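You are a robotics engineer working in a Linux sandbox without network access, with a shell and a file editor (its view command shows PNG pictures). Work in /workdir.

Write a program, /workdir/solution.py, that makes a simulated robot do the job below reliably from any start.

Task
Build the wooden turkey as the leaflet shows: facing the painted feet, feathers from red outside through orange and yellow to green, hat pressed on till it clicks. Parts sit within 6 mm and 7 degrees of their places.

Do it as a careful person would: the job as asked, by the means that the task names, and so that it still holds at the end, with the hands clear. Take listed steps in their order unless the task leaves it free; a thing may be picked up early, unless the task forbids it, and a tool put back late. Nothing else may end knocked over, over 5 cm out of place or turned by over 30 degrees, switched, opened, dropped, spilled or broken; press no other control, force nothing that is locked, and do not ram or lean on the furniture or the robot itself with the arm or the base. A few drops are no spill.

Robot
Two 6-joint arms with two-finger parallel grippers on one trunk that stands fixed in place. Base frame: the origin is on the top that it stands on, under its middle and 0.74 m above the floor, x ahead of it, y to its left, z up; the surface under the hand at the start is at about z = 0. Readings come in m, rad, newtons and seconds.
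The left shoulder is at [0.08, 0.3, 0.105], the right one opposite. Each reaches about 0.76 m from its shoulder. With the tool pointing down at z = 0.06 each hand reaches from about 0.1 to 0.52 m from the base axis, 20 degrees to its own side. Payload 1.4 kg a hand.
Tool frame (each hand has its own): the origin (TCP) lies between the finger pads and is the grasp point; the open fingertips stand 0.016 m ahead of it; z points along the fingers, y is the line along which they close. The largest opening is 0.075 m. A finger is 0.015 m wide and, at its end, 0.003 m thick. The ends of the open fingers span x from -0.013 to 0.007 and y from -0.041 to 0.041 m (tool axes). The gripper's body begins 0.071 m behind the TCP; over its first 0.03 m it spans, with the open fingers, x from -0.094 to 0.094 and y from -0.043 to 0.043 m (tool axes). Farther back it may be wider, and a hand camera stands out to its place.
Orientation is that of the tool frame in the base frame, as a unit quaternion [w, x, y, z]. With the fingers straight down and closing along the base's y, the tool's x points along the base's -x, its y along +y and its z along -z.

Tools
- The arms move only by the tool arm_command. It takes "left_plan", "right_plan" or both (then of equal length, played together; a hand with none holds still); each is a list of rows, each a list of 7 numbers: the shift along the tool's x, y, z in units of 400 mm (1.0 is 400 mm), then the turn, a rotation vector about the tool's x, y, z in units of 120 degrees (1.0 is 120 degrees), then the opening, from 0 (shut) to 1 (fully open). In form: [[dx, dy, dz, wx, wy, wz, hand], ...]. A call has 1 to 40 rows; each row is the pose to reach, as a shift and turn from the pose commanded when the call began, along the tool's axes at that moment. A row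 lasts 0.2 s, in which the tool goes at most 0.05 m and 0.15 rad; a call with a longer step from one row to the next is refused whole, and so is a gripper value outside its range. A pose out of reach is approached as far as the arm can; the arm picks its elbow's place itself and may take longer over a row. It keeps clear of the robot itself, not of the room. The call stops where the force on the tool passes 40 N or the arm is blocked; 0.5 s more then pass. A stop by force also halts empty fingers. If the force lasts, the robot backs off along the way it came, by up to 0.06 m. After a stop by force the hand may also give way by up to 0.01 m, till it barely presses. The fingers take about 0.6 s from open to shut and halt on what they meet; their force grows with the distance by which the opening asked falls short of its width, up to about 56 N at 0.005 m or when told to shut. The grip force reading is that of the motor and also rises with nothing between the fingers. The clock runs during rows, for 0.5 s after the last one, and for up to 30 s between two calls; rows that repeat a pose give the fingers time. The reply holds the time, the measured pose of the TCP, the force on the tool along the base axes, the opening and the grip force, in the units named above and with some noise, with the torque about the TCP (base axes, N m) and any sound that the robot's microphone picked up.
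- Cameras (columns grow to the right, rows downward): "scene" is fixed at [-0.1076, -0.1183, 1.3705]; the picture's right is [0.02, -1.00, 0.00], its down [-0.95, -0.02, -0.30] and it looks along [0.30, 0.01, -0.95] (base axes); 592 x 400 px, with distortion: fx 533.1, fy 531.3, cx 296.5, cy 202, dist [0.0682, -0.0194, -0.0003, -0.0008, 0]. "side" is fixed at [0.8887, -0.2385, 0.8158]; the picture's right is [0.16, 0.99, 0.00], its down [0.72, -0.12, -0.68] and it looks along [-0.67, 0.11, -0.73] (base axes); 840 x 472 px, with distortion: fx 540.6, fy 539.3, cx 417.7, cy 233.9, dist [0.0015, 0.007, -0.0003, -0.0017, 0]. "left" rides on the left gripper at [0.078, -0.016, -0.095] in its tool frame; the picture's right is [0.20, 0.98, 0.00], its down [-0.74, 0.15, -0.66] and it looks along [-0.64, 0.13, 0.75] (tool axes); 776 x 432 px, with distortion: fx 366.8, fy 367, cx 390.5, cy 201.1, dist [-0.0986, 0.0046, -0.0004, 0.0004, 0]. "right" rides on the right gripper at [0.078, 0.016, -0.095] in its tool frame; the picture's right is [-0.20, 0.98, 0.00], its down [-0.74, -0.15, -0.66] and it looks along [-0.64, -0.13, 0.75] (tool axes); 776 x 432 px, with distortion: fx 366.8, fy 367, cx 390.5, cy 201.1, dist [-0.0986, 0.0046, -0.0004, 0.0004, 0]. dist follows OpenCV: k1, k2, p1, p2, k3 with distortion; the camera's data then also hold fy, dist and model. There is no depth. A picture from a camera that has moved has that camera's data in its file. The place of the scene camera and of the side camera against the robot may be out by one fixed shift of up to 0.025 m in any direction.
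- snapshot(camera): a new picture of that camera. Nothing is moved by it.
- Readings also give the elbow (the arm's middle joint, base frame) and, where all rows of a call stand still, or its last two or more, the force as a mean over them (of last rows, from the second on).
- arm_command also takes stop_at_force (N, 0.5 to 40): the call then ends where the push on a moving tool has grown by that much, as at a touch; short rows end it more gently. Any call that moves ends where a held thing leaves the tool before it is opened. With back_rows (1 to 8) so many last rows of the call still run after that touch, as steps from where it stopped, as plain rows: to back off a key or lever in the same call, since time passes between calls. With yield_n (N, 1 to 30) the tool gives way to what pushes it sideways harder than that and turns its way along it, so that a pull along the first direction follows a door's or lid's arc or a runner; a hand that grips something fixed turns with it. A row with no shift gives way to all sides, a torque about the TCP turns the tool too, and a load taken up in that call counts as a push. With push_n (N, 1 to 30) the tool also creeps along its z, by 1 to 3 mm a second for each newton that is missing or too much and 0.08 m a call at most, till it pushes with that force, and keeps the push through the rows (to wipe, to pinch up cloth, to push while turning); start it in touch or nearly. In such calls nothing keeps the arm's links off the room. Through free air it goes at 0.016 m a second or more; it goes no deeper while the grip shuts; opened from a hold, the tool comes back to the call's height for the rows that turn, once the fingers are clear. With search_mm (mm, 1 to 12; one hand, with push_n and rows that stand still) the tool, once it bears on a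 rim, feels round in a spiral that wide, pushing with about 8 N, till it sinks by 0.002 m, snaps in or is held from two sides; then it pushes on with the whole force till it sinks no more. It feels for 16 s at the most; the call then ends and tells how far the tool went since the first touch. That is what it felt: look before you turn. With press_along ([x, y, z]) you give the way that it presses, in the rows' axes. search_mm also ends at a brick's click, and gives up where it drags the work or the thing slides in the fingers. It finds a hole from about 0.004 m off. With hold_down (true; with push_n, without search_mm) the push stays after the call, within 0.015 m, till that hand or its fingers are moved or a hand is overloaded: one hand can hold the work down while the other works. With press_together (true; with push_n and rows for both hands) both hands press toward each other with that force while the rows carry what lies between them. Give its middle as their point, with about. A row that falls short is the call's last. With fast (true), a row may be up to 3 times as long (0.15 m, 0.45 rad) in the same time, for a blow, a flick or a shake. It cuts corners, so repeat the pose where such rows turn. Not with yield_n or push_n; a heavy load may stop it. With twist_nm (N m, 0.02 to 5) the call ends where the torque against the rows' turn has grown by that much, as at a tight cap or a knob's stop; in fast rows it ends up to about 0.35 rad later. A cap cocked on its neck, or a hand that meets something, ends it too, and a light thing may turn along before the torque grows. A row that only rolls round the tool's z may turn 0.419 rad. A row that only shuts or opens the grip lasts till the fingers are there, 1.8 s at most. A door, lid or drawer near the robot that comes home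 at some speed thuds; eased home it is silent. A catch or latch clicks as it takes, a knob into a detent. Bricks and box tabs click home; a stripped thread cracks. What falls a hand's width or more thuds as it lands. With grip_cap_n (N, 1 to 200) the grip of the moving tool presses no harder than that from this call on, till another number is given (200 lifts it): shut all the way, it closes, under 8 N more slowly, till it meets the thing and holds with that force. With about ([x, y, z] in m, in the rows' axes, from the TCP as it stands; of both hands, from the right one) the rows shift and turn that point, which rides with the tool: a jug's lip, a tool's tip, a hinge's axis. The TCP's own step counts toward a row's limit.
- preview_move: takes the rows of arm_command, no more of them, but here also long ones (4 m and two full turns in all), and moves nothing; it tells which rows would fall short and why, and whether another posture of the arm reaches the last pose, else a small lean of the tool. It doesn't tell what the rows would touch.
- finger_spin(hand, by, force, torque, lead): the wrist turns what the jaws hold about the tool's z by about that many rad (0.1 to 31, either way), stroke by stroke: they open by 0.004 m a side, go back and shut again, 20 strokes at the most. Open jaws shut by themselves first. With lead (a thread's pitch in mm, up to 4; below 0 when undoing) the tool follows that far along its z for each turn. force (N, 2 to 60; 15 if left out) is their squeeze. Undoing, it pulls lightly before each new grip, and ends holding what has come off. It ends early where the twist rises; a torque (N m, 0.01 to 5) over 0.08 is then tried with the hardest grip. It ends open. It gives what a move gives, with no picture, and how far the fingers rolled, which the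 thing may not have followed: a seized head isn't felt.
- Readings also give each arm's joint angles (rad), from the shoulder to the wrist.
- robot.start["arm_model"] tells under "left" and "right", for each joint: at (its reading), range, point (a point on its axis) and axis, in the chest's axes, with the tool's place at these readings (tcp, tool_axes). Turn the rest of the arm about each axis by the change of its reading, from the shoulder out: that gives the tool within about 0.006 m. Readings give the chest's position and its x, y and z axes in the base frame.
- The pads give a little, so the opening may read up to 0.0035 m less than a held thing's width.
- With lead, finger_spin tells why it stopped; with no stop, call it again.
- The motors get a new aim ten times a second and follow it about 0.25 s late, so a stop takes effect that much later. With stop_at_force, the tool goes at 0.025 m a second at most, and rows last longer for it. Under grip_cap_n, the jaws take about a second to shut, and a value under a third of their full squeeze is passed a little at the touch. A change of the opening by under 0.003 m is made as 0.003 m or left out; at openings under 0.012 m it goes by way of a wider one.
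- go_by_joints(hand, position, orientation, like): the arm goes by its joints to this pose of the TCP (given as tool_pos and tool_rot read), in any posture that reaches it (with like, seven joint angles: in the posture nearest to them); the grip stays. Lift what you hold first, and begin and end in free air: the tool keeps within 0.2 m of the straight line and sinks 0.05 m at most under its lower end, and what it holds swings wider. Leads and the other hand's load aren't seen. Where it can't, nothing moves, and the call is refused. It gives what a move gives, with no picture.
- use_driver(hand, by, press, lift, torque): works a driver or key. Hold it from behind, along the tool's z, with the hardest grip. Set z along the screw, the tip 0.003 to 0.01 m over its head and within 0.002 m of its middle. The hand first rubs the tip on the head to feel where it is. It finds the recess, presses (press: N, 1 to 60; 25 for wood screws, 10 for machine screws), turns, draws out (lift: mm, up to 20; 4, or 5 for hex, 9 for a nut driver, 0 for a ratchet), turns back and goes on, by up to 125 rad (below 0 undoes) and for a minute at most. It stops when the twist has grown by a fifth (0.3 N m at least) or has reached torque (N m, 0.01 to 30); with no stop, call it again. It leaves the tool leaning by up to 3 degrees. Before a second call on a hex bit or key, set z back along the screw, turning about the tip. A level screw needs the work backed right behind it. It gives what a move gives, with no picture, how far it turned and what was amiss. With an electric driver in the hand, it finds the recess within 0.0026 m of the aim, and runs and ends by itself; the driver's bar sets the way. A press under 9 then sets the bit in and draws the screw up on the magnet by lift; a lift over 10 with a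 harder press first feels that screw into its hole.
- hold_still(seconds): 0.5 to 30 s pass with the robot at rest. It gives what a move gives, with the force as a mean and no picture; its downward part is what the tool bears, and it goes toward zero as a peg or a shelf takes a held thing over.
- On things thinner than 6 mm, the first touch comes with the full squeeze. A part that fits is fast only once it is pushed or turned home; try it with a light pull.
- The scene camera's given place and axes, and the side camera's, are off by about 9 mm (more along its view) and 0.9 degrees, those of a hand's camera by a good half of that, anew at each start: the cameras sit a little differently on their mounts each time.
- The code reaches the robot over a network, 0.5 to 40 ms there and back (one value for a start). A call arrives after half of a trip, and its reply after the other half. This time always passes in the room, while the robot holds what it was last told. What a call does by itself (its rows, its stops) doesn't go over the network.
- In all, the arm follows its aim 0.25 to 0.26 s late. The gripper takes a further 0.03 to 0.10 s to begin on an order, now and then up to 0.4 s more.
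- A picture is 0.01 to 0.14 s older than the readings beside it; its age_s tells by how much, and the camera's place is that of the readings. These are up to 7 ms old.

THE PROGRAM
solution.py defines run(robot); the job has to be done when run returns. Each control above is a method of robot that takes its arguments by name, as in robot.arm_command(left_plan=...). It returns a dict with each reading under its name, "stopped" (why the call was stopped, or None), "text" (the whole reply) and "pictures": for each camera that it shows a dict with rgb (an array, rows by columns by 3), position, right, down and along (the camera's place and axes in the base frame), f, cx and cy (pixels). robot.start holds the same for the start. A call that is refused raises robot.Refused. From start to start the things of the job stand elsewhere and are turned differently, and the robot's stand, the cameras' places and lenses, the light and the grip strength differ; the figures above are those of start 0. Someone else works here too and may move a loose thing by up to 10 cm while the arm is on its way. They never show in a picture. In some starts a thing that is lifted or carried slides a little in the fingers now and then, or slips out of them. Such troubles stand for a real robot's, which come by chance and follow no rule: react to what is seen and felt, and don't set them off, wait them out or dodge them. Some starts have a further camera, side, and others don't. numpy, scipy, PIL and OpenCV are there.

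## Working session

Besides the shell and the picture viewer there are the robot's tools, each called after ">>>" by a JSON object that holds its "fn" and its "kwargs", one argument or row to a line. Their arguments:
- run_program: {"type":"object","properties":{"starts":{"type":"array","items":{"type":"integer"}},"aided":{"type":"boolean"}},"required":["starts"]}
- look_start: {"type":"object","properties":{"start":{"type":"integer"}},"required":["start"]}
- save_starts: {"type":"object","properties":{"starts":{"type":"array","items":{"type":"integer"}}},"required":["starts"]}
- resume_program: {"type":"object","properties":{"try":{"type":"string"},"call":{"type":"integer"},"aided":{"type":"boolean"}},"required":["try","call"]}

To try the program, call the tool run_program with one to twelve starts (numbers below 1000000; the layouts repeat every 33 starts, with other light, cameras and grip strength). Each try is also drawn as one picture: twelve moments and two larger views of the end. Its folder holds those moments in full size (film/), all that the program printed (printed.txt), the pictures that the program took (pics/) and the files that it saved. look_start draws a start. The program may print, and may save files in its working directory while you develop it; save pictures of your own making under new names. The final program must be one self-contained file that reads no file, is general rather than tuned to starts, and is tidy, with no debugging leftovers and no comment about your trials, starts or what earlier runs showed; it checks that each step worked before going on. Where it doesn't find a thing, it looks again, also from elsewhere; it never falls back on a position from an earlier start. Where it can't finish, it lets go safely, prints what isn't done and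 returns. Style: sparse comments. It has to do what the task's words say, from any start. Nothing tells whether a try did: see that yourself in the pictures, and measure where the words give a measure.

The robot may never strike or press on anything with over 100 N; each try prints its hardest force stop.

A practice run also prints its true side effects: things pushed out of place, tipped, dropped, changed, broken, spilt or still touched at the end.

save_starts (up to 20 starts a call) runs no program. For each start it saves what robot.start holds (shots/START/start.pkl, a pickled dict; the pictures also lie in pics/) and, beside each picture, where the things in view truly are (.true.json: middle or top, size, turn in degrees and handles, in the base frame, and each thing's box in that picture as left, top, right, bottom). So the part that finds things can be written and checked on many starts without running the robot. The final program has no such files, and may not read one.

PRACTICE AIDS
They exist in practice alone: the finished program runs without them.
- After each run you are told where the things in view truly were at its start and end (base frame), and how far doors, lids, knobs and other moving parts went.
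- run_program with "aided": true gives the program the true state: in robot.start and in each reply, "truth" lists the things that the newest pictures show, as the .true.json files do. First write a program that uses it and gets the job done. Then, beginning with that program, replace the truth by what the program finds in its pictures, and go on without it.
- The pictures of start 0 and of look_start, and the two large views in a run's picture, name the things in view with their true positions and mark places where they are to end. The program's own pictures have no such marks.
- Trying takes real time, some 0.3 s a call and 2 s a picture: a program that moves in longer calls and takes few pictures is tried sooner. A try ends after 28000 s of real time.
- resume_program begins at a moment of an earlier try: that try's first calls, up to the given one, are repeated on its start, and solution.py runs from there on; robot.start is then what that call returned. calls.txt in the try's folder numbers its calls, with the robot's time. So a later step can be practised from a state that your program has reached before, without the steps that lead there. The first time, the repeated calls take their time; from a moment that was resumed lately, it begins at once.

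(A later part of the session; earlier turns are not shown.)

```bash
cd /workdir; cat src/c_kit.py src/d_vision.py
```

```text
from b_shapes import *

# ---------------------------------------------------------------- the robot's shapes

def finger_pieces(side):
    """One finger from its tip to its root, with its gripping face in the plane y = 0."""
    stations = [(15.4, 5.8, -7.3, 2.6, 2.6, 0.3), (-3, 6.8, -21.5, 5.0, 4.5, 0.4), (-14, 7.3, -31, 6.7, 6, 0.6),
                (-43, 7.7, -62, 18.5, 14, 2.5), (-55, 7.5, -95, 24.3, 20, 4), (-67, 7.5, -97, 24.5, 20, 4.5)]
    rings = [[(p, side * t, z), (p, side * c, z), (p - 2 * c - 0.5, 0, z), (m, 0, z), (m, side * u, z)]
             for z, p, m, t, u, c in stations]
    return rings[0] + rings[1] + rings[2], rings[2] + rings[3], rings[3] + rings[4] + rings[5]


@functools.cache
def both_fingers(width):
    shape = Shape()
    for side in SIDES:
        for points in finger_pieces(side):
            shape.add(np.array(points) + Y * side * width * 500)
    shape.done()
    shape.rank[(shape.points[:, 2] < -0.0645) | (shape.points[:, 0] < -0.04)] = 1e9
    return shape


SIDES = (-1, 1)
FINGERS = {side: [lump(points, spacing=s) for points, s in zip(finger_pieces(side), (4, 7, 11))] for side in SIDES}
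PALM = lump(box((-95, 6), (-48, 48), (-91, -67)), drum((31, -91), (31, -195), count=10, x=-44), spacing=13)
CAMERA = {hand: lump(box((-14, 14), (-14, 14), (-20, 10)) + CAMERA_AT[hand] * 1000,
                     box((-20, -14), (-9, 9), (-132, -108)) + (box((-6, 6), (-7, 7), (-18, -4)) + CAMERA_AT[hand] * 1000).tolist(),
                     spacing=10) for hand in HANDS}
LINK_SHAPES = {1: lump(box((-32, 32), (-42, 42), (20, 296)), spacing=28, paint="grey"),
               2: lump(box((-92, -28), (-36, 36), (0, 275)), box((-80, 30), (-42, 42), (-32, 30)), spacing=25, paint="grey"),
               3: lump(box((-98, 32), (-42, 42), (-30, 106)), spacing=18)}
FOOT_SHAPE = lump(box((-40, 52), (-45, 45), (-105, 32)), box((-40, 40), (-102, 102), (-105, -85)))
POLE = lump(drum((55, 0), (55, 90), count=12), box((-30, 30), (-28, 28), (0, 100)) + box((-130, -70), (-28, 28), [720]))


def hand_shapes(hand, tool, width):
    """The gripper's shapes with their poses, the two fingertips first."""
    fingers = {side: tool @ pose([0, side * width / 2, 0]) for side in SIDES}
    return [(FINGERS[side][i], fingers[side]) for i in range(3) for side in SIDES] + [(PALM, tool), (CAMERA[hand], tool)]


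def arm_shapes(hand, frames, width):
    return hand_shapes(hand, frames[..., 6, :, :], width) + [(s, frames[..., i, :, :]) for i, s in LINK_SHAPES.items()]


# ---------------------------------------------------------------- the kit (mm; a part's origin is the root of its tenon)

HALF_TURN = turn(Z, math.pi)
TAIL_SLOT, BODY_SLOT = at(0, 45, 26), at(0, -15, 26)
NECK_SOCKET, HAT_SEAT = at(0, 0, 92), at(0, 0, 70.4)
WING_SOCKETS = [at(0, 0, 42, 55) @ at(0, 0, 50), at(0, 0, 42, -55) @ at(0, 0, 50) @ HALF_TURN]
FAN_SOCKETS = {k: at(0, 0, 35, 16 * k) @ at(0, 0, 65) for k in range(-3, 4)}
FEATHERS = ("red", "orange", "yellow", "green")
EYE_WHITES = np.concatenate([np.array(arc(3.3, 57, 0, 315, 8)) + [x, 0] for x in (-7.5, 7.5)])
CHEEKS = np.array(mirrored([(4, 66), (11, 65), (16, 56), (15, 49), (11, 44)]))


def stand_shape():
    s = Shape().add(box((-100, 100), (-80, 80), (0, 26)), "stand")
    s.mark(TAIL_SLOT, oblong(81.2, 17.1), -1).mark(BODY_SLOT, oblong(41.1, 25), -1)
    for x in (-20.8, 20.8):
        for a, b in (((0, -38), (0, -48)), ((0, -56), (0, -73)), ((4.1, -55.5), (13.6, -68.2)), ((-4.1, -55.5), (-13.6, -68.2))):
            s.mark(at(x, 0, 26), stroke(a, b, 2), 1)
    return s.done()


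def rack_shape():
    return Shape().add(box((-115, 115), (-100, 100), (0, 26)), "pine").mark(at(0, 0, 26), oblong(41.3, 25.3), -1).done()


def tail_shape():
    s = Shape().add(plate([(64.9, 0), (-64.9, 0)] + arc(64.9, 35, -90, 90, 41), 23.9), "pine").add(tenon(80, 16, 14), "pine")
    for socket in FAN_SOCKETS.values():
        s.mark(socket, oblong(10.1, 7), -1)
    return s.done(7)


def body_shape():
    foot = math.degrees(math.acos(-42 / 49.9))
    s = Shape().add(plate(arc(49.9, 42, -foot, foot, 61), 35.8), "body").add(tenon(40, 24, 14), "body")
    for socket in WING_SOCKETS + [NECK_SOCKET]:
        s.mark(socket, oblong(10.1, 7), -1)
    return s.done(7)


def head_shape():
    top = math.degrees(math.acos(18.4 / 21))
    s = Shape().add(plate(arc(21, 52, top, 360 - top, 31), 15.8), "head").add(plate(mirrored([(7.9, 0), (10.6, 35)]), 15.8), "head")
    s.add(tenon(9, 6, 20.4), "head").add(drum((4, 70.4), (4, 79.5), count=16), "head", seen=False)
    s.add(box((-5, 5), [-7.9], (42, 52)) + [(0, -18, 47)], "yellow", seen=False)
    s.add(box((-3, 3), (-7.9, -9.5), (24, 42)), "red", seen=False)
    for x in (-7.5, 7.5):
        s.mark(face(-7.9), np.array(arc(4.7, 57, 0, 330, 12)) + [x, 0], 1, 2.5)
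    return s.done(4)


def wing_shape():
    outline = [(-5.2, 0), (-9.7, 4.7), (-12.8, 8.6), (-11.9, 22.8), (0, 31.8), (20.2, 32.4), (45.8, 24.1), (61.3, 12.4),
               (51.1, 4.8), (30.1, 0)]
    s = Shape().add(plate(outline, 6), "wing").add(tenon(9, 6, 20.7), "wing")
    for y in (-3, 3):
        for low, high, tip in ((22.9, 25.8, (50, 15.9)), (14.8, 17.7, (55.5, 12.3)), (6.9, 9.7, (60, 8.7))):
            s.mark(face(y), [(3.9, low), (3.9, high), tip], -1, 2)
    return s.done(4)


def hat_shape():
    rings = (14.6, 3), (13.8, 11.3), (12, 29.7)
    s = Shape().add(drum((22, 0), (22, 3))).add(drum(*rings[:2]), "yellow").add(drum(*rings[1:]))
    for ring, other in itertools.permutations(np.array(drum(ring)) / 1000 for ring in rings[:2]):
        for a, b, inward in zip(ring, np.roll(ring, -1, 0), other - ring):
            normal = unit((a + b) * [1, 1, 0])
            s.edge(a, b, normal, normal, inward, inward, MARK, PAINTS.index("yellow"), 1)
    return s.done(4)


def feather_shape(paint):
    vane = mirrored([(3.7, 0), (13, 56), (16.3, 82), (16.3, 96.4), (13.2, 110.5), (7.2, 121), (0, 126)])
    s = Shape().add(plate(vane, 5.9), paint).add(tenon(9, 5.9, 16), paint)
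    for y in (-2.95, 2.95):
        s.mark(face(y), stroke((0, 15.8), (0, 86.7), 1.9), 1).mark(face(y), mirrored([(0, 86.7), (5, 99.4), (0, 115)]), 1, 4)
    return s.done(5)


def leaflet_shape():
    s = Shape().add([(x, y + d, z) for x in (-210, 210) for y, z in ((-88, 1), (40, 265)) for d in (0, 1.5)], "paper")
    return s.add(box((-190, 190), (-80, 97), [0]) + box((-190, 190), (40, 44), [245]), "grey", seen=False).done()


class Grasp:
    """A pose of the tool on a part, with the part's width there and a cost for how poorly it holds."""

    def __init__(self, T, width, cost):
        self.pose, self.width, self.cost = T, width, cost


def pinches(closing, width, spots, angles, both=False, short=0):
    """Grasps that close along an axis of the part and come in at these angles about it. spots: x, z and a cost."""
    straight = np.cross(closing, -Y if closing[1] == 0 else X)
    straight = straight * (-1 if straight[2] > 0 else 1)
    return [Grasp(frame([x / 1000, 0, z / 1000], rot(closing * a) @ straight, closing * way) @ pose(-Z * short / 1000), width / 1000, cost)
            for x, z, cost in spots for a in np.radians(angles) for way in ((1, -1) if both else (1,))]


def flat_pinches(closing, width, spots, thickness, both=False):
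    """Grasps across a plate that lies on a top, with the fingertips down to its far face."""
    return [g for a in around(45) for g in pinches(
        closing, width, spots, [a - 90, a + 90], both, 15.4 - (thickness / 2 - 6.6 * abs(math.sin(rad(a)))) / math.cos(rad(a)))]


def rim_pinches(width, radius, height, depths, angles):
    return [g for a in angles for depth, cost in depths for g in pinches(
        Y, width, [((radius - depth) * math.sin(rad(a)), height + (radius - depth) * math.cos(rad(a)), cost)], [a])]


def around(limit, size=15):
    return np.arange(-limit, limit + 1, size)


def lying(shape, R):
    """The shape's pose on a level top when it is turned by R, its middle over the origin."""
    middle = R @ shape.middle
    return pose([-middle[0], -middle[1], -(shape.corners @ R.T)[:, 2].min()], R)


class Kind:
    """What is known beforehand of one sort of thing. Its tenon is so long and goes so deep into its socket."""

    def __init__(self, shape, tenon=0, depth=0, mass=0.01, grasps=(), turns=1, tilts=(0,), wobble=0.3):
        self.shape, self.tenon, self.depth, self.mass, self.wobble = shape, tenon / 1000, depth / 1000, mass, wobble
        self.paint = shape.solids[0].paint
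        self.turns = [turn(Z, 2 * math.pi * k / turns) for k in range(turns)]
        self.rests = [lying(shape, rot(X * rad(t)) if np.isscalar(t) else rot(np.radians(t))) for t in tilts]
        self.grasps = [g for g in grasps if self.fits(g)]

    def fits(self, grasp):
        shapes = hand_shapes("left", grasp.pose, grasp.width + 0.002)[:7]
        return min(self.shape.distance(apply(T, s.probes)).min() - (0.004 if s is PALM else 0) for s, T in shapes) > 0

    def home(self, mouth):
        return mouth @ pose(Z * (self.tenon - self.depth))


TAIL_GRASPS = rim_pinches(24, 65, 35, [(58, 0.2), (42, 0), (26, 0.05), (10, 0.3)], around(90))
BODY_GRASPS = (rim_pinches(36, 50, 42, [(56, 0.2), (40, 0), (24, 0.05), (10, 0.3)], around(105))
               + pinches(X, 40, [(0, -8.5, 1.0)], [-135, -120, -105, -90, 90, 105, 120, 135]))
WING_GRASPS = (pinches(Y, 6, [(-3, 19, 0.1), (4, 21, 0), (18, 20, 0.2), (33, 17, 0.5), (48, 14, 0.7)], around(165), both=True)
               + pinches(Z, 32.4, [(15, 16.2, 0.6)], [-120, -90, -60, 60, 90, 120], both=True)
               + flat_pinches(Z, 32.4, [(15, 16.2, 0.8)], 6, both=True))
HEAD_GRASPS = (pinches(Y, 16, [(0, 69, 0.4), (13, 54, 0.4), (-13, 54, 0.4), (0, 10, 0.3)], around(135), both=True)
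               + pinches(X, 19.5, [(0, 14, 0.2)], around(135), both=True)
               + flat_pinches(X, 19.5, [(0, 14, 0.4)], 12, both=True)
               + [g for a in around(40, 20) for closing in [rot(Y * rad(a)) @ X] for g in
                  pinches(closing, 42, [(0, 52, 0.1 + abs(a) / 200)], around(135), both=True)
                  + flat_pinches(closing, 42, [(0, 52, 0.3 + abs(a) / 200)], 14, both=True)])
HAT_GRASPS = ([g for a in around(105, 7.5) for g in pinches(Y, 27.5, [(0, 25 - max(abs(a) - 45, 0) / 15, 0)], [a])]
              + pinches(Y, 44, [(0, 1.5, 0.8)], 180 + around(45), short=9))
FEATHER_GRASPS = (pinches(Y, 6, [(0, 114, 0.3), (0, 98, 0.15), (0, 82, 0.05), (0, 66, 0), (0, 42, 0.15), (0, 20, 0.3)], around(135))
                  + pinches(X, 32.6, [(0, 89, 0.3)], around(135)) + pinches(X, 32.6, [(0, 94, 0.5)], around(135), short=6)
                  + pinches(X, 28.8, [(0, 58, 0.5)], around(135)) + pinches(X, 22.5, [(0, 42, 0.5)], around(135))
                  + flat_pinches(X, 32.6, [(0, 89, 0.8)], 5.9) + flat_pinches(X, 22.5, [(0, 42, 1.0)], 5.9))

KINDS = {
    "stand": Kind(stand_shape()),
    "rack": Kind(rack_shape(), turns=2),
    "quiver": Kind(Shape().add(box((-105, 105), (-65, 65), (0, 22)), "pine").done(), turns=2),
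    "leaflet": Kind(leaflet_shape()),
    "tail": Kind(tail_shape(), 14, 14, 0.17, TAIL_GRASPS, 2, (0, 90)),
    "body": Kind(body_shape(), 14, 14, 0.17, BODY_GRASPS, 2, (0, 90), 1.0),
    "wing": Kind(wing_shape(), 20.7, 19.2, 0.01, WING_GRASPS, 1, (90, -90), 1.0),
    "head": Kind(head_shape(), 20.4, 19.1, 0.02, HEAD_GRASPS, 1, (77.5, -90), 8.0),
    "hat": Kind(hat_shape(), 9, 8.6, 0.01, HAT_GRASPS, 24, (0, 180, 110.5)),
    **{paint: Kind(feather_shape(paint), 16, 19.3, 0.01, FEATHER_GRASPS, 2, (90,), 1.5) for paint in FEATHERS}}

# Where a part stands in another thing; that thing's symmetry gives the rest.
SOCKETS = {
    "rack": [("tail", at(-40, 75, 26)), ("wing", at(30, -75, 26)), ("wing", at(-30, -75, 26) @ HALF_TURN),
             ("body", at(0, 0, 26)), ("head", at(85, 75, 26)), ("head", at(85, 75, 26) @ HALF_TURN)],
    "quiver": [("feather", at(x, y, 21)) for y, xs in ((-45, (-54, 0, 54)), (45, (-81, -27, 27, 81))) for x in xs],
    "stand": [("tail", TAIL_SLOT), ("body", BODY_SLOT)],
    "body": [("wing", KINDS["wing"].home(WING_SOCKETS[0])), ("head", KINDS["head"].home(NECK_SOCKET))],
    "head": [("hat", KINDS["hat"].home(HAT_SEAT))],
    "tail": [("feather", KINDS["red"].home(FAN_SOCKETS[k])) for k in range(4)]}
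from c_kit import *

# ---------------------------------------------------------------- pictures

# Per paint, against the table's grey: log(R/G) and log(G/B), the direction in which they vary, their spread
# along and across it, log brightness and its spread.
COLOURS = np.array([
    [0.00, 0.00, 60, 0.05, 0.03, -0.15, 0.40],
    [-0.04, -0.06, 55, 0.06, 0.035, -0.90, 0.28],
    [0.21, 0.11, 42, 0.07, 0.03, -0.50, 0.35],
    [0.15, 0.30, 62, 0.06, 0.03, -0.05, 0.38],
    [0.30, 0.24, 60, 0.09, 0.035, -0.55, 0.38],
    [0.32, 0.36, 68, 0.09, 0.035, -0.20, 0.38],
    [0.04, 0.09, 62, 0.07, 0.03, 0.10, 0.38],
    [0.82, 0.08, 8, 0.22, 0.09, -0.70, 0.45],
    [0.55, 0.64, 60, 0.15, 0.06, -0.45, 0.42],
    [0.19, 0.90, 85, 0.21, 0.06, -0.35, 0.42],
    [-0.20, 0.42, 115, 0.14, 0.10, -0.55, 0.42],
    [0.00, -0.02, 60, 0.05, 0.03, 0.35, 0.22]])


def colour_table():
    u, v, light = np.meshgrid(np.linspace(-0.8, 1.8, 105), np.linspace(-0.6, 2.0, 105), np.linspace(-2, 1, 16), indexing="ij")
    odds = []
    for cu, cv, direction, along, across, level, shading in COLOURS:
        d = math.cos(rad(direction)), math.sin(rad(direction))
        a, b = (u - cu) * d[0] + (v - cv) * d[1], (v - cv) * d[0] - (u - cu) * d[1]
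        odds.append((1 + ((a / along) ** 2 + (b / across) ** 2 + ((light - level) / shading) ** 2) / 6) ** -4.5)
    odds = np.array(odds).reshape(len(COLOURS), -1)
    return (odds / (0.35 * odds.sum(0) + 0.65 * odds.max(0) + 0.002)).astype(np.float32)


COLOUR_TABLE = colour_table()


class View:
    """One picture, with its lens and maps of how well each pixel fits each paint."""

    def __init__(self, name, picture, balance):
        self.name = name
        self.rgb = picture["rgb"].astype(np.float32)
        self.height, self.width = self.rgb.shape[:2]
        self.f = np.array([picture["f"], picture.get("fy", picture["f"])])
        self.centre = np.array([picture["cx"], picture["cy"]])
        self.dist = np.asarray(picture.get("dist", np.zeros(5)), float)
        axes = np.column_stack([picture["right"], picture["down"], picture["along"]])
        self.given = pose(picture["position"], Rotation.from_matrix(axes).as_matrix())
        log = np.log(cv2.GaussianBlur(self.rgb, (0, 0), 0.7) + 10)
        u, v, light = log[..., 0] - log[..., 1], log[..., 1] - log[..., 2], log.mean(-1)
        plain = ((np.hypot(u - 0.05, v - 0.05) < 0.17) & (light > 4.3))[::4, ::4]
        if plain.sum() > 200:
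            balance += plain.mean() * np.array([np.median(m[::4, ::4][plain]) for m in (u, v, light)] + [1])
        u0, v0, light0 = balance[:3] / balance[3]
        cells = [np.clip(np.rint((m - low) / size), 0, top).astype(np.int32)
                 for m, low, size, top in ((u, u0 - 0.8, 0.025, 104), (v, v0 - 0.6, 0.025, 104), (light, light0 - 2, 0.2, 15))]
        self.cell = (cells[0] * 105 + cells[1]) * 16 + cells[2]
        self.light, self.warmth = light, u + v - np.float32(u0 + v0)
        self.cache = {}

    def layer(self, index, blur=0):
        if (index, blur) not in self.cache:
            if blur:
                self.cache[index, blur] = cv2.GaussianBlur(self.layer(index), (0, 0), blur)
            else:
                self.cache[index, blur] = self.light * 2.5 if index == LIGHT else COLOUR_TABLE[index][self.cell]
        return self.cache[index, blur]

    def bend(self, xy):
        k1, k2, p1, p2, k3 = self.dist
        x, y = xy[..., 0], xy[..., 1]
        r2 = np.minimum(x * x + y * y, 2.5)
        g = 1 + r2 * (k1 + r2 * (k2 + r2 * k3))
        return np.stack([x * g + 2 * p1 * x * y + p2 * (r2 + 2 * x * x), y * g + 2 * p2 * x * y + p1 * (r2 + 2 * y * y)], -1)

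    def pixel(self, points):
        return self.bend(points[..., :2] / np.maximum(points[..., 2:], 1e-3)) * self.f + self.centre

    def ray(self, pixels):
        goal = (np.asarray(pixels, float) - self.centre) / self.f
        xy = goal.copy()
        for _ in range(14):
            xy += goal - self.bend(xy)
        return np.concatenate([xy, np.ones(xy.shape[:-1] + (1,))], -1)

    def inside(self, pixels, border=3):
        return ((pixels >= border) & (pixels <= [self.width - 1 - border, self.height - 1 - border])).all(-1)

    @staticmethod
    def read(image, pixels):
        flat = pixels.reshape(len(pixels), -1, 2).astype(np.float32)
        out = cv2.remap(image, flat, None, cv2.INTER_LINEAR, borderMode=cv2.BORDER_REPLICATE)
        return out.reshape(pixels.shape[:-1] + image.shape[2:])


def cast(rays, scene):
    """For rays from the camera (z = 1): depth and paint of the first solid hit. scene lists (shape, pose in the camera)."""
    depth, paint = np.full(len(rays), np.inf), np.full(len(rays), -1)
    dirs = unit(rays)
    for shape, T in scene:
        for solid in shape.solids:
            c = T[:3, :3] @ solid.middle + T[:3, 3]
            near = np.flatnonzero(c @ c - np.maximum(dirs @ c, 0) ** 2 < solid.radius ** 2)
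            if not len(near):
                continue
            normals = solid.normals @ T[:3, :3].T
            slope = rays[near] @ normals.T
            t = (normals @ T[:3, 3] - solid.offsets) / np.where(np.abs(slope) < 1e-9, 1e-9, slope)
            enter = np.where(slope < 0, t, -np.inf).max(1)
            hit = (enter < np.where(slope >= 0, t, np.inf).min(1)) & (enter > 0) & (enter < depth[near])
            depth[near[hit]], paint[near[hit]] = enter[hit], solid.paint
    return depth, paint


class Outline:
    """The edge samples of one shape that a view should show."""

    def __init__(self, view, shape, T, others):
        self.view, self.made = view, T
        eye = inv(T)[:3, 3]
        sight = unit(eye - shape.points)
        front1, front2 = (shape.n1 * sight).sum(1), (shape.n2 * sight).sum(1)
        rim = (front1 > 0) != (front2 > 0)
        P = apply(T, shape.points)
        px = view.pixel(P)
        along = view.pixel(P + shape.tangent @ T[:3, :3].T) - px
        keep = rim | ((front1 > 0) & (shape.kind == SHARP)) | ((front1 > 0.2) & (shape.kind == MARK))
        keep &= (P[:, 2] > 0.02) & view.inside(px)
        length = np.linalg.norm(along, axis=1)
        keep &= shape.rank * np.clip(length[keep].sum() / 250, 2.0, 5.0) < length
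        i = np.flatnonzero(keep)
        if not len(i):
            self.index, self.weight = i, np.zeros(0)
            return
        P, px, rim, kind = P[i], px[i], rim[i], shape.kind[i]
        normal = unit(along[i][:, ::-1] * [1, -1])
        w1, w2 = (((view.pixel(P + w[i] @ T[:3, :3].T) - px) * normal).sum(1) for w in (shape.w1, shape.w2))
        normal *= np.where(np.where(front1[i] > front2[i], w1, w2) > 0, -1, 1)[:, None]
        wide = np.minimum(np.abs(w1), np.abs(w2))
        keep = rim | (wide > np.where(kind == MARK, 2.0, 3.5))
        slack = 0.0015 + 4 * P[:, 2] / view.f[0]
        depth, behind = cast(np.concatenate([view.ray(px + 2.5 * normal), P / P[:, 2:]]), others + [(shape, T)])
        (outer, own), inner = depth.reshape(2, -1), cast(view.ray(px - 2.5 * normal), others)[0]
        keep &= (own > P[:, 2] - 0.0006) & (outer > P[:, 2] - 2 * slack) & (inner > P[:, 2] - 3 * slack)
        same = behind[:len(i)] == shape.paint[i]
        keep &= ~(same & (kind != MARK) & (np.abs(outer - P[:, 2]) < slack) & (rim | (wide < 5)))
        i = i[keep]
        self.index, self.points, self.tangent = i, shape.points[i], unit(shape.tangent[i])
        self.normal, self.marks = normal[keep], kind[keep] == MARK
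        self.vague = (kind != MARK)[keep] & (same | ~rim)[keep]
        self.layer = np.where(self.vague, LIGHT, shape.paint[i])
        self.sign = np.where(self.marks, shape.tone[i], 1)
        self.weight = np.where(self.vague, 0.3, 1.0)

    def __len__(self):
        return len(self.index)

    def pixels(self, T):
        return self.view.pixel(apply(T, self.points))

    def contrast(self, pixels, reach, blur=0, rows=slice(None)):
        """How much each sample's two sides differ as they should, for pixels of shape (samples, ..., 2)."""
        out = np.zeros(pixels.shape[:-1], np.float32)
        layers, lift = self.layer[rows], (-1,) + (1,) * (pixels.ndim - 2)
        offset = (self.normal[rows] * reach).reshape(lift + (2,))
        for layer in np.unique(layers):
            k = layers == layer
            image = self.view.layer(layer, blur)
            out[k] = self.view.read(image, pixels[k] - offset[k]) - self.view.read(image, pixels[k] + offset[k])
        out = np.where(self.vague[rows].reshape(lift), np.abs(out), out * self.sign[rows].reshape(lift))
        return np.clip(out, -0.5, 1) * self.view.inside(pixels, 1)

    def measure(self, T, blur):
        """Find each sample's edge along its normal. Keeps the rays of what was found, and a weight for each."""
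        view = self.view
        reach = int(2 * blur + 3)
        steps = np.arange(-reach, reach + 0.1, 0.5)
        px = self.pixels(T)
        line = px[:, None] + steps[:, None] * self.normal[:, None]
        side = (self.normal[:, ::-1] * [1, -1])[:, None]
        rgb = sum(view.read(view.rgb, line + s * side) for s in (-2, -1, 0, 1, 2)) / 5
        rgb = cv2.blur(rgb, (2, 1), anchor=(0, 0))
        slope = rgb[:, 2:-1] - rgb[:, :-3]
        mean = cv2.blur(rgb, (13, 1))[:, 1:-2]
        shade = (slope * unit(mean)).sum(-1)
        strength = np.sqrt(np.maximum(3 * (slope ** 2).sum(-1) - 2.5 * shade ** 2, 0))
        steps, line = steps[1:-2] + 0.25, line[:, 1:-2] + 0.25 * self.normal[:, None]
        peak = np.zeros(strength.shape, bool)
        peak[:, 1:-1] = (strength[:, 1:-1] >= strength[:, :-2]) & (strength[:, 1:-1] > strength[:, 2:])
        crisp = np.minimum(strength / (0.1 * mean.mean(-1) + 3), 1.5)
        contrast = self.contrast(line, 1.8)
        quality = peak * crisp * np.clip(0.25 + 1.5 * contrast, 0, 1)
        best = np.clip((quality * np.exp(-0.5 * (steps / blur) ** 2)).argmax(1), 1, len(steps) - 2)
        k = np.arange(len(best))
        a, b, c = (strength[k, best + d] for d in (-1, 0, 1))
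        shift = steps[best] + 0.5 * np.clip((a - c) / (2 * (a - 2 * b + c) - 1e-6), -0.5, 0.5)
        self.found = view.ray(px + shift[:, None] * self.normal)
        self.quality = np.clip((quality[k, best] - 0.1) * 2, 0, 1) * view.inside(px)
        self.painted = contrast[k, best] > 0.05

    def residuals(self, T):
        """Distances in pixels from the found edges, and their derivatives by a step of T in the shape's own axes."""
        P, R = apply(T, self.points), T[:3, :3]
        plane = np.cross(P, self.tangent @ R.T)
        plane /= np.linalg.norm(plane[:, :2], axis=1, keepdims=True) + 1e-12
        plane *= np.sign((plane[:, :2] * self.normal).sum(1))[:, None] * self.view.f[0]
        pull = plane @ R / P[:, 2:]
        return (plane * self.found).sum(1), np.hstack([pull, np.cross(self.points, pull)])

    def normal_equations(self, T, blur):
        """Information and pull for a step of T; a swelling of the whole outline is allowed for."""
        r, J = self.residuals(T)
        w = self.quality * self.weight / (1 + (r / (0.6 * blur)) ** 2) ** 2
        w *= 1 / 0.5 ** 2 / (1 + w.sum() / 50)
        J = np.column_stack([J, ~self.vague])
        H, b = J.T @ (J * w[:, None]), J.T @ (w * r)
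        share = H[:6, 6] / (H[6, 6] + 1 / 0.25 ** 2)
        return H[:6, :6] - np.outer(share, H[6, :6]), b[:6] - share * b[6]

    def motion(self, T):
        """Derivatives of the samples' pixels by a step of T, shape (samples, 2, 6)."""
        base = self.pixels(T)
        return np.stack([(self.pixels(T @ step(d)) - base) / 1e-5 for d in np.eye(6) * 1e-5], -1)

    def support(self, T):
        """The shares of the samples that lie on an edge, and on one with the right paint."""
        self.measure(T, 1.2)
        self.hits = (np.abs(self.residuals(T)[0]) < 1.2) & (self.quality > 0.2)
        return [float(hits @ self.weight / self.weight.sum()) for hits in (self.hits, self.hits & self.painted)]


def search(outline, T, modes, rng):
    """The normal vector z for which the outline at T @ step(modes @ z) fits the picture best, and how far it may stray in pixels."""
    rows = np.flatnonzero(rng.random(len(outline)) < 220 / len(outline))
    base, flow = outline.pixels(T)[rows], outline.motion(T)[rows] @ modes
    across = (flow * outline.normal[rows][:, :, None]).sum(1)
    _, sizes, axes = np.linalg.svd(across / math.sqrt(len(rows)), full_matrices=False)
    count = int((sizes > 0.6).sum())
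    if count == 0:
        return np.zeros(6), sizes[0]
    sizes, axes = sizes[:count], axes[:count]
    flow = (flow @ axes.T).astype(np.float32)
    weight = outline.weight[rows] / outline.weight[rows].sum()
    crowd = rng.normal(size=(600 if sizes[0] > 3 else 200, count)) * 1.3
    crowd[0] = 0
    for reach in (12, 8, 5, 3.5, 2.5, 1.8, 1.8):
        if reach > max(2.0, sizes[0]):
            continue
        pixels = base[:, None] + np.swapaxes(flow @ crowd.T.astype(np.float32), 1, 2)
        score = weight @ outline.contrast(pixels, reach, round(reach / 2) if reach > 2 else 0, rows) - 0.005 * (crowd ** 2).sum(1)
        best, size = crowd[np.argsort(-score)[:24]], len(crowd) * 2 // 3 if len(crowd) > 450 else len(crowd) - 24
        jitter = np.minimum(0.6 * reach / sizes, 0.7) * rng.uniform(0.2, 1.2, (size, 1))
        crowd = np.concatenate([best, best[rng.integers(0, 24, size) ** 2 // 24] + rng.normal(size=(size, count)) * jitter])
    return crowd[0] @ axes, sizes[0]


class Fit:
    """Where a shape shows in a view, near the pose T (in the camera) with covariance S."""

    def __init__(self, view, shape, T, S, others, rng):
        self.support = self.painted = self.size = self.stray = 0.0
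        modes, guess = root(S), T
        outline = Outline(view, shape, T, others)
        if outline.weight.sum() < 10:
            return
        z, self.stray = search(outline, T, modes, rng)
        for blur in (2.0, 1.3, 1.0):
            T = guess @ step(modes @ z)
            if np.abs(outline.pixels(T) - outline.pixels(outline.made)).max() > 2.5:
                outline = Outline(view, shape, T, others)
                if outline.weight.sum() < 10:
                    return
            outline.measure(T, blur)
            for _ in range(3):
                self.information, pull = outline.normal_equations(guess @ step(modes @ z), blur)
                z = z + np.linalg.solve(np.eye(6) + modes.T @ self.information @ modes, modes.T @ pull - z)
        self.pose = guess @ step(modes @ z)
        self.pull = outline.normal_equations(self.pose, 1.0)[1]
        self.outline, self.surprise = outline, float(z @ z)
        self.size, (self.support, self.painted) = outline.weight.sum(), outline.support(self.pose)

    def good(self, least=0.58):
        stray = min(self.stray, 20)
        return (self.support > max(least, 0.55 + 0.01 * stray) and self.painted > 0.25 + 0.015 * stray
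                and self.support * self.size > 10 + 2.5 * stray)
```

```bash
cd /workdir; cat src/e_world.py src/f_find.py
```

```text
from d_vision import *

# ---------------------------------------------------------------- what is believed of the world

STATES = 220
FLEX = np.array([0, 2, 2, 8, 8, 8]) / 1000
DRIFT = np.array([2, 1.5, 1.5, 3, 3, 4]) / 1000
BACKLASH = 0.003


class Belief:
    """A Kalman filter over the errors of the arms, the cameras and the things."""

    def __init__(self):
        self.P, self.parts, self.used = np.zeros((STATES, STATES)), [], 0

    def allot(self, owner, cov):
        slot = slice(self.used, self.used + len(cov))
        self.used, self.P[slot, slot] = slot.stop, cov
        self.parts.append(owner)
        return slot

    def relative(self, base, node):
        """The pose of node in base, and the step in its own axes per change of the state."""
        T = node.pose()
        return inv(base.pose()) @ T, adjoint(inv(T)) @ (node.slope() - base.slope())

    def doubt(self, base, node):
        J = self.relative(base, node)[1]
        return J @ self.P @ J.T

    def update(self, base, node, measured, H, pull=0):
        """Take in that node stands at the measured pose in base, with information H."""
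        total = np.zeros(STATES)
        for _ in range(3):
            T, J = self.relative(base, node)
            PJ = self.P @ J.T
            gain = PJ @ np.linalg.inv(np.eye(6) + H @ J @ PJ)
            change = gain @ (H @ (unstep(inv(T) @ measured) + J @ total) + pull) - total
            for part in self.parts:
                part.correct(change[part.slot])
            total += change
            if np.abs(change).max() < 0.004:
                break
        self.P -= gain @ H @ PJ.T
        self.P = (self.P + self.P.T) / 2


class Node:
    """A pose that is known up to a small step, relative to a parent."""

    def __init__(self, belief, parent, local, cov):
        self.belief, self.parent, self.local = belief, parent, local
        self.slot = belief.allot(self, cov)

    def pose(self):
        return self.local if self.parent is None else self.parent.pose() @ self.local

    def slope(self):
        J = np.zeros((6, STATES)) if self.parent is None else self.parent.slope()
        J[:, self.slot] = adjoint(self.pose())
        return J

    def correct(self, change):
        self.local = self.local @ step(change)

    def loosen(self, cov):
        self.belief.P[self.slot, self.slot] += cov

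    def reset(self, parent, local, cov):
        self.parent, self.local = parent, local
        self.belief.P[self.slot] = self.belief.P[:, self.slot] = 0
        self.loosen(cov)

    def rebase(self, parent, relabel=np.eye(4)):
        """Hang the node on another parent where it is, perhaps with its axes turned by a symmetry."""
        T, J = self.belief.relative(parent, self)
        F = np.eye(STATES)
        F[self.slot] = adjoint(inv(relabel)) @ J
        self.belief.P = F @ self.belief.P @ F.T
        self.parent, self.local = parent, T @ relabel


class Arm:
    """An arm's tool frame, from its readings and what is learnt of their errors."""

    def __init__(self, belief, hand):
        self.hand, self.belief = hand, belief
        self.foot = Node(belief, None, pose(FOOT[hand]), spread(12, 0.9))
        self.errors = np.concatenate([np.zeros(6), FLEX, np.zeros(6)])
        self.slot = belief.allot(self, np.diag(np.concatenate([[0.025] * 3, [0.045] * 3, 0.5 * FLEX, DRIFT]) ** 2))
        self.q, self.slack, self.torques = None, np.zeros(6), np.zeros(6)
        self.width, self.held, self.grasp, self.cached = OPENING, None, None, None

    def base(self):
        return self.foot.local @ pose(-FOOT[self.hand])

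    def emptied(self):
        return self.held is not None and self.width < 0.002

    def read(self, tool, q):
        """Take in the readings of the tool's pose and of the joints, which are both rounded."""
        frames = link_frames(self.hand, q)
        weights = 0.0004 / np.array([0.0001] * 3 + [0.001] * 3)
        J = weights[:, None] * adjoint(inv(frames[6])) @ joint_twists(frames)
        q = q + np.linalg.solve(np.eye(6) + J.T @ J, J.T @ (weights * unstep(inv(frames[6]) @ tool)))
        moved = q - (q if self.q is None else self.q)
        self.q, self.cached = q, None
        self.torques = gravity_torques(link_frames(self.hand, q), self.held.kind.mass if self.held else 0)
        self.slack = self.slack_after(moved, self.torques)
        keep = np.exp(-np.abs(moved) / 0.15 - np.abs(moved).max() / 0.5)
        drift, P = np.arange(self.slot.stop - 6, self.slot.stop), self.belief.P
        self.errors[12:] *= keep
        P[drift] *= keep[:, None]
        P[:, drift] *= keep
        P[drift, drift] += (1 - keep ** 2) * DRIFT ** 2

    def slack_after(self, moved, torques):
        return np.where(np.abs(torques) > 0.05, np.sign(torques) * BACKLASH, np.clip(self.slack - moved, -BACKLASH, BACKLASH))

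    def bend(self, torques):
        return self.errors[:6] + self.errors[6:12] * torques + self.errors[12:]

    def angles(self):
        """The joints' true angles."""
        return self.q + self.bend(self.torques) + self.slack

    def frames(self, angles=None):
        if angles is not None:
            return self.base() @ link_frames(self.hand, angles)
        if self.cached is None:
            self.cached = self.frames(self.angles())
        return self.cached

    def pose(self):
        return self.frames()[6]

    def slope(self):
        J, twists = self.foot.slope(), joint_twists(self.frames())
        J[:, self.slot] = np.hstack([twists, twists * self.torques, twists])
        return J

    def correct(self, change):
        self.errors += change
        self.cached = None

    def loosen(self):
        drift = np.arange(self.slot.stop - 6, self.slot.stop)
        self.belief.P[drift, drift] += (1.5 * DRIFT) ** 2

    def solve(self, T):
        """True joint angles for tool poses, and their room to the ends of both the joints and their readings."""
        q, room = inverse(self.hand, inv(self.base()) @ T)
        reading = q - self.errors[:6]
        return q, np.minimum(room, np.minimum(reading - Q_LOW, Q_HIGH - reading).min(-1))

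    def shapes(self, angles=None):
        return arm_shapes(self.hand, self.frames(angles), self.width)


class Thing(Node):
    def __init__(self, belief, name):
        super().__init__(belief, None, np.eye(4), spread(0, 0))
        self.call(name)
        self.found, self.misses, self.socket = False, 0, None
        self.forget_looks()

    def call(self, name):
        self.name, self.kind, self.shape = name, KINDS[name], KINDS[name].shape

    def stand_in(self, holder, socket):
        self.socket = socket
        self.reset(holder, socket, self.play())

    def forget_looks(self):
        self.face_votes, self.tints = 0, np.zeros(len(FEATHERS))

    def chain(self):
        """The thing and those that it stands in."""
        return [self] + (self.parent.chain() if isinstance(self.parent, Thing) else [])

    def known(self):
        return all(t.found for t in self.chain())

    def middle(self):
        return apply(self.pose(), self.shape.middle)

    def level_spread(self, T, mm, degrees, rise=0.3, tilt=None):
        """Covariance of a slide and a turn on a level top, for the thing at T."""
        tilt = (self.kind.wobble if self.kind.grasps else 0.1) if tilt is None else tilt
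        A = adjoint(inv(T) @ pose(apply(T, self.shape.middle)))
        return A @ spread(np.array([mm, mm, rise]), np.array([tilt, tilt, degrees])) @ A.T

    def play(self):
        """Covariance of the part's pose in a socket."""
        lean = np.array([1.0, 0.5, 0.4] if self.kind.mass > 0.1 else [2.0, 2.5, 2.5])
        A = adjoint(pose(-Z * self.kind.tenon / 2))
        return A @ spread(0.3, lean) @ A.T

    def leeway(self):
        """How far the thing may have been nudged or have slid unnoticed."""
        if self.parent is None:
            return self.level_spread(self.pose(), 8, 6)
        if isinstance(self.parent, Arm):
            A = adjoint(inv(self.local))
            return A @ spread(np.array([4, 0.3, 4]), np.array([0.7, 8, 0.7])) @ A.T
        return 2 * self.play() + spread(np.array([0, 0, 1.5]), 0)


class World:
    def __init__(self, start):
        self.rng = np.random.default_rng(0)
        self.belief = belief = Belief()
        self.ground = Node(belief, None, np.eye(4), spread(0, 0))
        self.arms = {hand: Arm(belief, hand) for hand in HANDS}
        self.things = [Thing(belief, name) for name in
                       ("stand", "rack", "quiver", "leaflet", "tail", "body", "wing", "wing", "head", "hat", "green") + FEATHERS[:3] * 2]
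        self.cameras, self.balance, self.failed_poses = {}, {}, []
        self.take_readings(start)
        for name, picture in start["pictures"].items():
            self.balance[name] = np.array([0.05, 0.05, 4.8, 1]) * 0.1
            view = View(name, picture, self.balance[name])
            if name not in HANDS:
                self.cameras[name] = Node(belief, None, view.given, spread(np.array([12, 12, 16]), 0.9))
                continue
            mount = inv(forward(name, self.arms[name].q)) @ view.given
            self.cameras[name] = Node(belief, self.arms[name], mount, spread(np.array([3.5, 3.5, 5]), 0.4))
            self.see_fingers(view, self.arms[name])

    def named(self, name):
        return [t for t in self.things if t.name == name]

    def ill_fame(self, hand, T):
        """A cost for a pose of the tool like those at which something went wrong."""
        gaps = [gap(T, U) for h, U in self.failed_poses if h == hand]
        return sum(0.8 * math.exp(-(distance / 0.04) ** 2 - (angle / 0.5) ** 2) for distance, angle in gaps)

    def take_readings(self, reply):
        for hand, arm in self.arms.items():
            R = Rotation.from_quat(np.roll(reply[hand + "_tool_rot"], -1)).as_matrix()
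            arm.read(pose(reply[hand + "_tool_pos"], R), joints_of(hand, reply[hand + "_joint angles"]))
            arm.width = reply[hand + "_gripper_width"]

    def view_of(self, name, picture):
        return View(name, picture, self.balance[name])

    def known(self):
        return [t for t in self.things if t.known()]

    def scene(self, name, without=None, C=None):
        """All that is known to be there, as shapes with poses in a camera; without a thing, or an arm's fingers."""
        C = inv(self.cameras[name].pose() if C is None else C)
        shapes = [(t.shape, t.pose()) for t in self.known() if t is not without] + [(POLE, np.eye(4))]
        for hand, arm in self.arms.items():
            shapes += [(s, T) for s, T in arm.shapes()[6 * (arm is without):] if hand != name or s is not CAMERA[hand]]
            shapes.append((FOOT_SHAPE, arm.foot.local))
        return [(s, C @ T) for s, T in shapes]

    def see_fingers(self, view, arm):
        """A hand's own fingers tell how its camera sits, the other hand's how the two arms stand to each other."""
        camera = self.cameras[view.name]
        T, J = self.belief.relative(camera, arm)
        fit = Fit(view, both_fingers(round(arm.width, 3)), T, J @ self.belief.P @ J.T, self.scene(view.name, arm), self.rng)
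        if fit.good(0.5) and fit.surprise < 30:
            self.take_in(camera, arm, fit, spread(0.5, 0.2))
        return fit

    def take_in(self, camera, node, fit, floor):
        soften = np.linalg.inv(np.eye(6) + fit.information @ floor)
        self.belief.update(camera, node, fit.pose, soften @ fit.information, soften @ fit.pull)

    def fit(self, view, thing):
        T, J = self.belief.relative(self.cameras[view.name], thing)
        return Fit(view, thing.shape, T, J @ self.belief.P @ J.T + spread(0.15, 0.1), self.scene(view.name, thing), self.rng)

    def accept(self, view, thing, fit):
        self.take_in(self.cameras[view.name], thing, fit, spread(0.12, 0.12))
        thing.misses = 0
        if thing.name == "head":
            self.check_face(view, thing)
        if thing.name in FEATHERS and view.name in HANDS:
            outline = fit.outline
            inner = (outline.pixels(fit.pose) - 2.5 * outline.normal)[outline.hits & ~outline.marks]
            thing.tints += [view.read(view.layer(PAINTS.index(paint)), inner).sum() if len(inner) else 0 for paint in FEATHERS]
        return True

    def check_face(self, view, head):
        """The head's outline is the same from both sides; its pale eyes tell which is the face."""
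        T, scene = inv(self.cameras[view.name].pose()) @ head.pose(), self.scene(view.name)
        for side in SIDES:
            P = apply(T @ face(7.9 * side), np.column_stack([np.vstack([EYE_WHITES, CHEEKS]), np.zeros(len(EYE_WHITES) + len(CHEEKS))]) / 1000)
            facing, px = -side * T[:3, 1] @ unit(P[0]), view.pixel(P)
            shown = view.inside(px) & (cast(P / P[:, 2:], scene)[0] > P[:, 2] - 0.002)
            eyes, cheeks = (w[s] for w, s in zip(*(np.split(a, [len(EYE_WHITES)]) for a in (view.read(view.warmth, px), shown))))
            if facing < 0.35 or P[0, 2] < 0.03 or facing * view.f[0] / P[0, 2] < 600 or len(eyes) < 8 or len(cheeks) < 3:
                continue
            share = eyes.mean() / max(np.median(cheeks), 0.01)
            if np.median(cheeks) > 0.3 and not 0.62 < share < 0.85:
                head.face_votes = min(head.face_votes + (1 if (share < 0.7) == (side < 0) else -1), 4)
        if head.face_votes < 0:
            parent, head.face_votes = head.parent, 1
            head.rebase(parent or self.ground, HALF_TURN)
            head.parent = parent

    def sort_feathers(self):
        """Name the feathers by the colours that they have shown from close by."""
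        feathers = [t for t in self.things if t.name in FEATHERS]
        names = [t.name for t in feathers]
        merit = [[t.tints[FEATHERS.index(n)] / (t.tints.sum() + 20) + 0.1 * (n == t.name) if t.found else 0 for n in names] for t in feathers]
        for i, j in zip(*linear_sum_assignment(merit, maximize=True)):
            feathers[i].call(names[j])

    def track_closely(self, view, thing):
        fit = self.fit(view, thing)
        return fit.good(0.78) and fit.surprise < 16 and self.accept(view, thing, fit)

    def track_widely(self, view, thing, seen):
        """Look for a thing where it should be and around there. True: seen, False: missed, None: cannot tell."""
        fit, saved = self.fit(view, thing), self.belief.P.copy()
        for loose in thing.chain():
            if seen.get(loose):
                break
            loose.loosen(loose.leeway())
        second = self.fit(view, thing)
        better = second.support > fit.support + 0.1 and second.support * second.size > 1.08 * fit.support * fit.size
        if second.good(0.65) and (better or fit.good() and fit.surprise > 25):
            return self.accept(view, thing, second)
        self.belief.P = saved
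        if fit.good():
            return self.accept(view, thing, fit)
        if fit.size > 35 and max(fit.support, second.support - 0.15) < 0.45:
            thing.misses += 1
            return False
        return None

    def observe(self, view, only=None):
        """Track the things in view, those first that show most."""
        if view.name in HANDS and gap(*(arm.pose() for arm in self.arms.values()))[0] < 0.25:
            self.see_fingers(view, self.arms[other_hand(view.name)])
        C = inv(self.cameras[view.name].pose())
        sizes = {t: Outline(view, t.shape, C @ t.pose(), self.scene(view.name, t)).weight.sum()
                 for t in self.known() if (t.name != "leaflet" if only is None else t in only)}
        things = sorted((t for t in sizes if sizes[t] >= 10), key=lambda t: -sizes[t])
        seen = {t: self.track_closely(view, t) for t in things}
        standing = [t for t in things if not isinstance(t.parent, Arm)]
        if view.name in HANDS and standing and not any(seen[t] for t in standing):
            self.arms[view.name].loosen()
        for thing in things:
            seen[thing] = seen[thing] or self.track_widely(view, thing, seen)
        return {t: seen.get(t) for t in self.things}
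from e_world import *

# ---------------------------------------------------------------- finding things anywhere

AREA = ((-0.1, 0.85), (-0.9, 0.9))


class Finder:
    """Looks in one view for things whose place is not known."""

    def __init__(self, world, view):
        self.world, self.view = world, view
        self.camera = world.cameras[view.name]

    def hidden(self, paint):
        """Mask of the pixels that show the robot, or known things of this paint."""
        view = self.view
        grid = np.stack(np.meshgrid(np.arange(1, view.width, 4), np.arange(1, view.height, 4)), -1)
        seen = cast(view.ray(grid.reshape(-1, 2)), self.world.scene(view.name))[1].reshape(grid.shape[:2])
        robot = np.isin(seen, [PAINTS.index("grey"), PAINTS.index("black")]).astype(np.uint8)
        mask = (seen == paint) | (cv2.dilate(robot, np.ones((3, 3), np.uint8)) > 0)
        return np.kron(mask, np.ones((4, 4), bool))[:view.height, :view.width]

    def on_tops(self, kind):
        """Poses at rest on the table where the picture has a patch of the kind's colour and shape."""
        view, C = self.view, self.camera.pose()
        cell = max(0.002, kind.shape.radius / 28)
        evidence = np.where(self.hidden(kind.paint), 0, view.layer(kind.paint) - 0.3).astype(np.float32)
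        out = []
        for rest in kind.rests:
            level = apply(rest, kind.shape.middle)[2]
            origin = np.array([AREA[0][0], AREA[1][0]])
            xy = np.stack(np.meshgrid(np.arange(*AREA[0], cell), np.arange(*AREA[1], cell)), -1).astype(np.float32)
            P = apply(inv(C), np.dstack([xy, np.full(xy.shape[:2], level)]))
            px = view.pixel(P).astype(np.float32)
            top = cv2.remap(evidence, px, None, cv2.INTER_LINEAR) * (P[..., 2] > 0.05) * (np.abs(P[..., :2]).max(-1) < 1.3 * P[..., 2])
            soft = cv2.GaussianBlur(np.maximum(top, 0), (0, 0), 0.3 * kind.shape.radius / cell)
            size = int(kind.shape.radius / cell)
            peaks = np.argwhere((soft == cv2.dilate(soft, np.ones((size, size), np.uint8))) & (soft > 0.03))
            pad = 3 * size
            top = np.pad(top.astype(np.float32), pad)
            for row, col in peaks[np.argsort(-soft[tuple(peaks.T)])[:5]]:
                spot = origin + np.array([col, row]) * cell
                for yaw in np.arange(0, 2 * math.pi / self.symmetry(kind, rest), rad(12)):
                    T = pose([*spot, 0], rot(Z * yaw)) @ rest
                    if kind is KINDS["leaflet"] and T[:2, 1] @ unit(spot) < 0.3:
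                        continue
                    stamp = self.stamp(kind.shape, T, level, spot, cell, 2 * size)
                    scores = cv2.matchTemplate(top[row:row + 2 * pad + 1, col:col + 2 * pad + 1], stamp, cv2.TM_CCORR)
                    _, score, _, where = cv2.minMaxLoc(scores)
                    out.append((score * (1.4 if rest[2, 2] > 0.99 else 1), shifted(T, [*((np.array(where) - size) * cell), 0]), None))
        return out

    @staticmethod
    def symmetry(kind, rest):
        return len(kind.turns) if rest[2, 2] > 0.99 else 1

    def stamp(self, shape, T, level, spot, cell, half):
        """The shape's shadow from the camera on a level plane: weights that reward it filled and its surround empty."""
        eye, mask = self.camera.pose()[:3, 3], np.zeros((2 * half + 1,) * 2, np.uint8)
        for solid in shape.solids:
            if solid.paint == shape.solids[0].paint:
                P = apply(T, solid.corners) - eye
                flat = (eye + P * ((level - eye[2]) / np.minimum(P[:, 2:], -0.01)))[:, :2]
                cv2.fillConvexPoly(mask, cv2.convexHull(np.rint(((flat - spot) / cell + half) * 8).astype(np.int32)), 1, shift=3)
        ring = cv2.dilate(mask, np.ones((7, 7), np.uint8)) - mask
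        return (mask / max(mask.sum(), 1) - 0.7 * ring / max(ring.sum(), 1)).astype(np.float32)

    def in_holders(self, thing):
        """Poses in the holders' free sockets, by how well the picture's colour fits there."""
        out, C = [], inv(self.camera.pose())
        scene = self.world.scene(self.view.name)
        for holder in self.world.known():
            for name, socket in SOCKETS.get(holder.name, ()):
                for T in (holder.pose() @ t @ socket for t in holder.kind.turns):
                    if name != ("feather" if thing.name in FEATHERS else thing.name) or self.taken(thing, T, holder):
                        continue
                    P = apply(C @ T, (thing.shape.probes[thing.shape.probes[:, 2] > 0.005] - thing.shape.middle) * 0.8 + thing.shape.middle)
                    px = self.view.pixel(P)
                    shown = (P[:, 2] > 0.03) & self.view.inside(px)
                    shown[shown] = cast(P[shown] / P[shown, 2:], scene)[0] > P[shown, 2]
                    if shown.mean() > 0.4:
                        out.append((self.view.read(self.view.layer(thing.kind.paint), px[shown]).mean() - 0.1, T, holder))
        return out

    def taken(self, thing, T, holder=None):
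        """Would the thing at T cut into another one?"""
        points = apply(T, np.vstack([thing.shape.middle, (thing.shape.corners + thing.shape.middle) / 2]))
        return any(t.shape.distance(apply(inv(t.pose()), points)).min() < -0.001 for t in self.world.known() if t is not holder)

    def guesses(self, thing):
        """The likeliest poses, each with a score and the holder that it stands in."""
        out = []
        for score, T, holder in sorted(self.in_holders(thing) + self.on_tops(thing.kind), key=lambda g: -g[0]):
            if score < 0.15 or len(out) == 5:
                break
            if not self.taken(thing, T, holder) and not any(d < 0.02 and a < 0.45 for d, a in (gap(T, g[1]) for g in out)):
                out.append((score, T, holder))
        return out

    def find(self, thing, least=0.65):
        """Search the view for a thing. Where it is not found, what was believed of it stays."""
        world, best = self.world, None
        before, saved = thing.pose(), (thing.found, thing.parent, thing.local, thing.socket, world.belief.P.copy())

        def put(T, holder, mm, degrees):
            if holder:
                thing.stand_in(holder, inv(holder.pose()) @ T)
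            else:
                T = min((T @ t for t in thing.kind.turns), key=lambda U: gap(U, before)[1])
                thing.reset(None, T, thing.level_spread(T, mm, degrees))

        thing.found = False
        guesses = self.guesses(thing)
        thing.found = True
        for score, T, holder in guesses:
            put(T, holder, 4 + 40 * thing.shape.radius, 7)
            fit = world.fit(self.view, thing)
            merit = (fit.support + fit.painted + score) / 2 + (0.1 if holder else 0)
            if fit.good(least) and fit.painted > least - 0.15 and (best is None or merit > best[0]):
                best = merit, fit, T, holder
        if best is None:
            thing.found, thing.parent, thing.local, thing.socket, world.belief.P = saved
            return False
        put(*best[2:], 60, 20)
        world.take_in(self.camera, thing, best[1], spread(0.3, 0.3))
        thing.misses = 0
        thing.forget_looks()
        return True

    def find_missing(self):
        absent = set()
        for thing in self.world.things:
            if not thing.found and thing.name not in absent and not self.find(thing):
                absent.add(thing.name)
```

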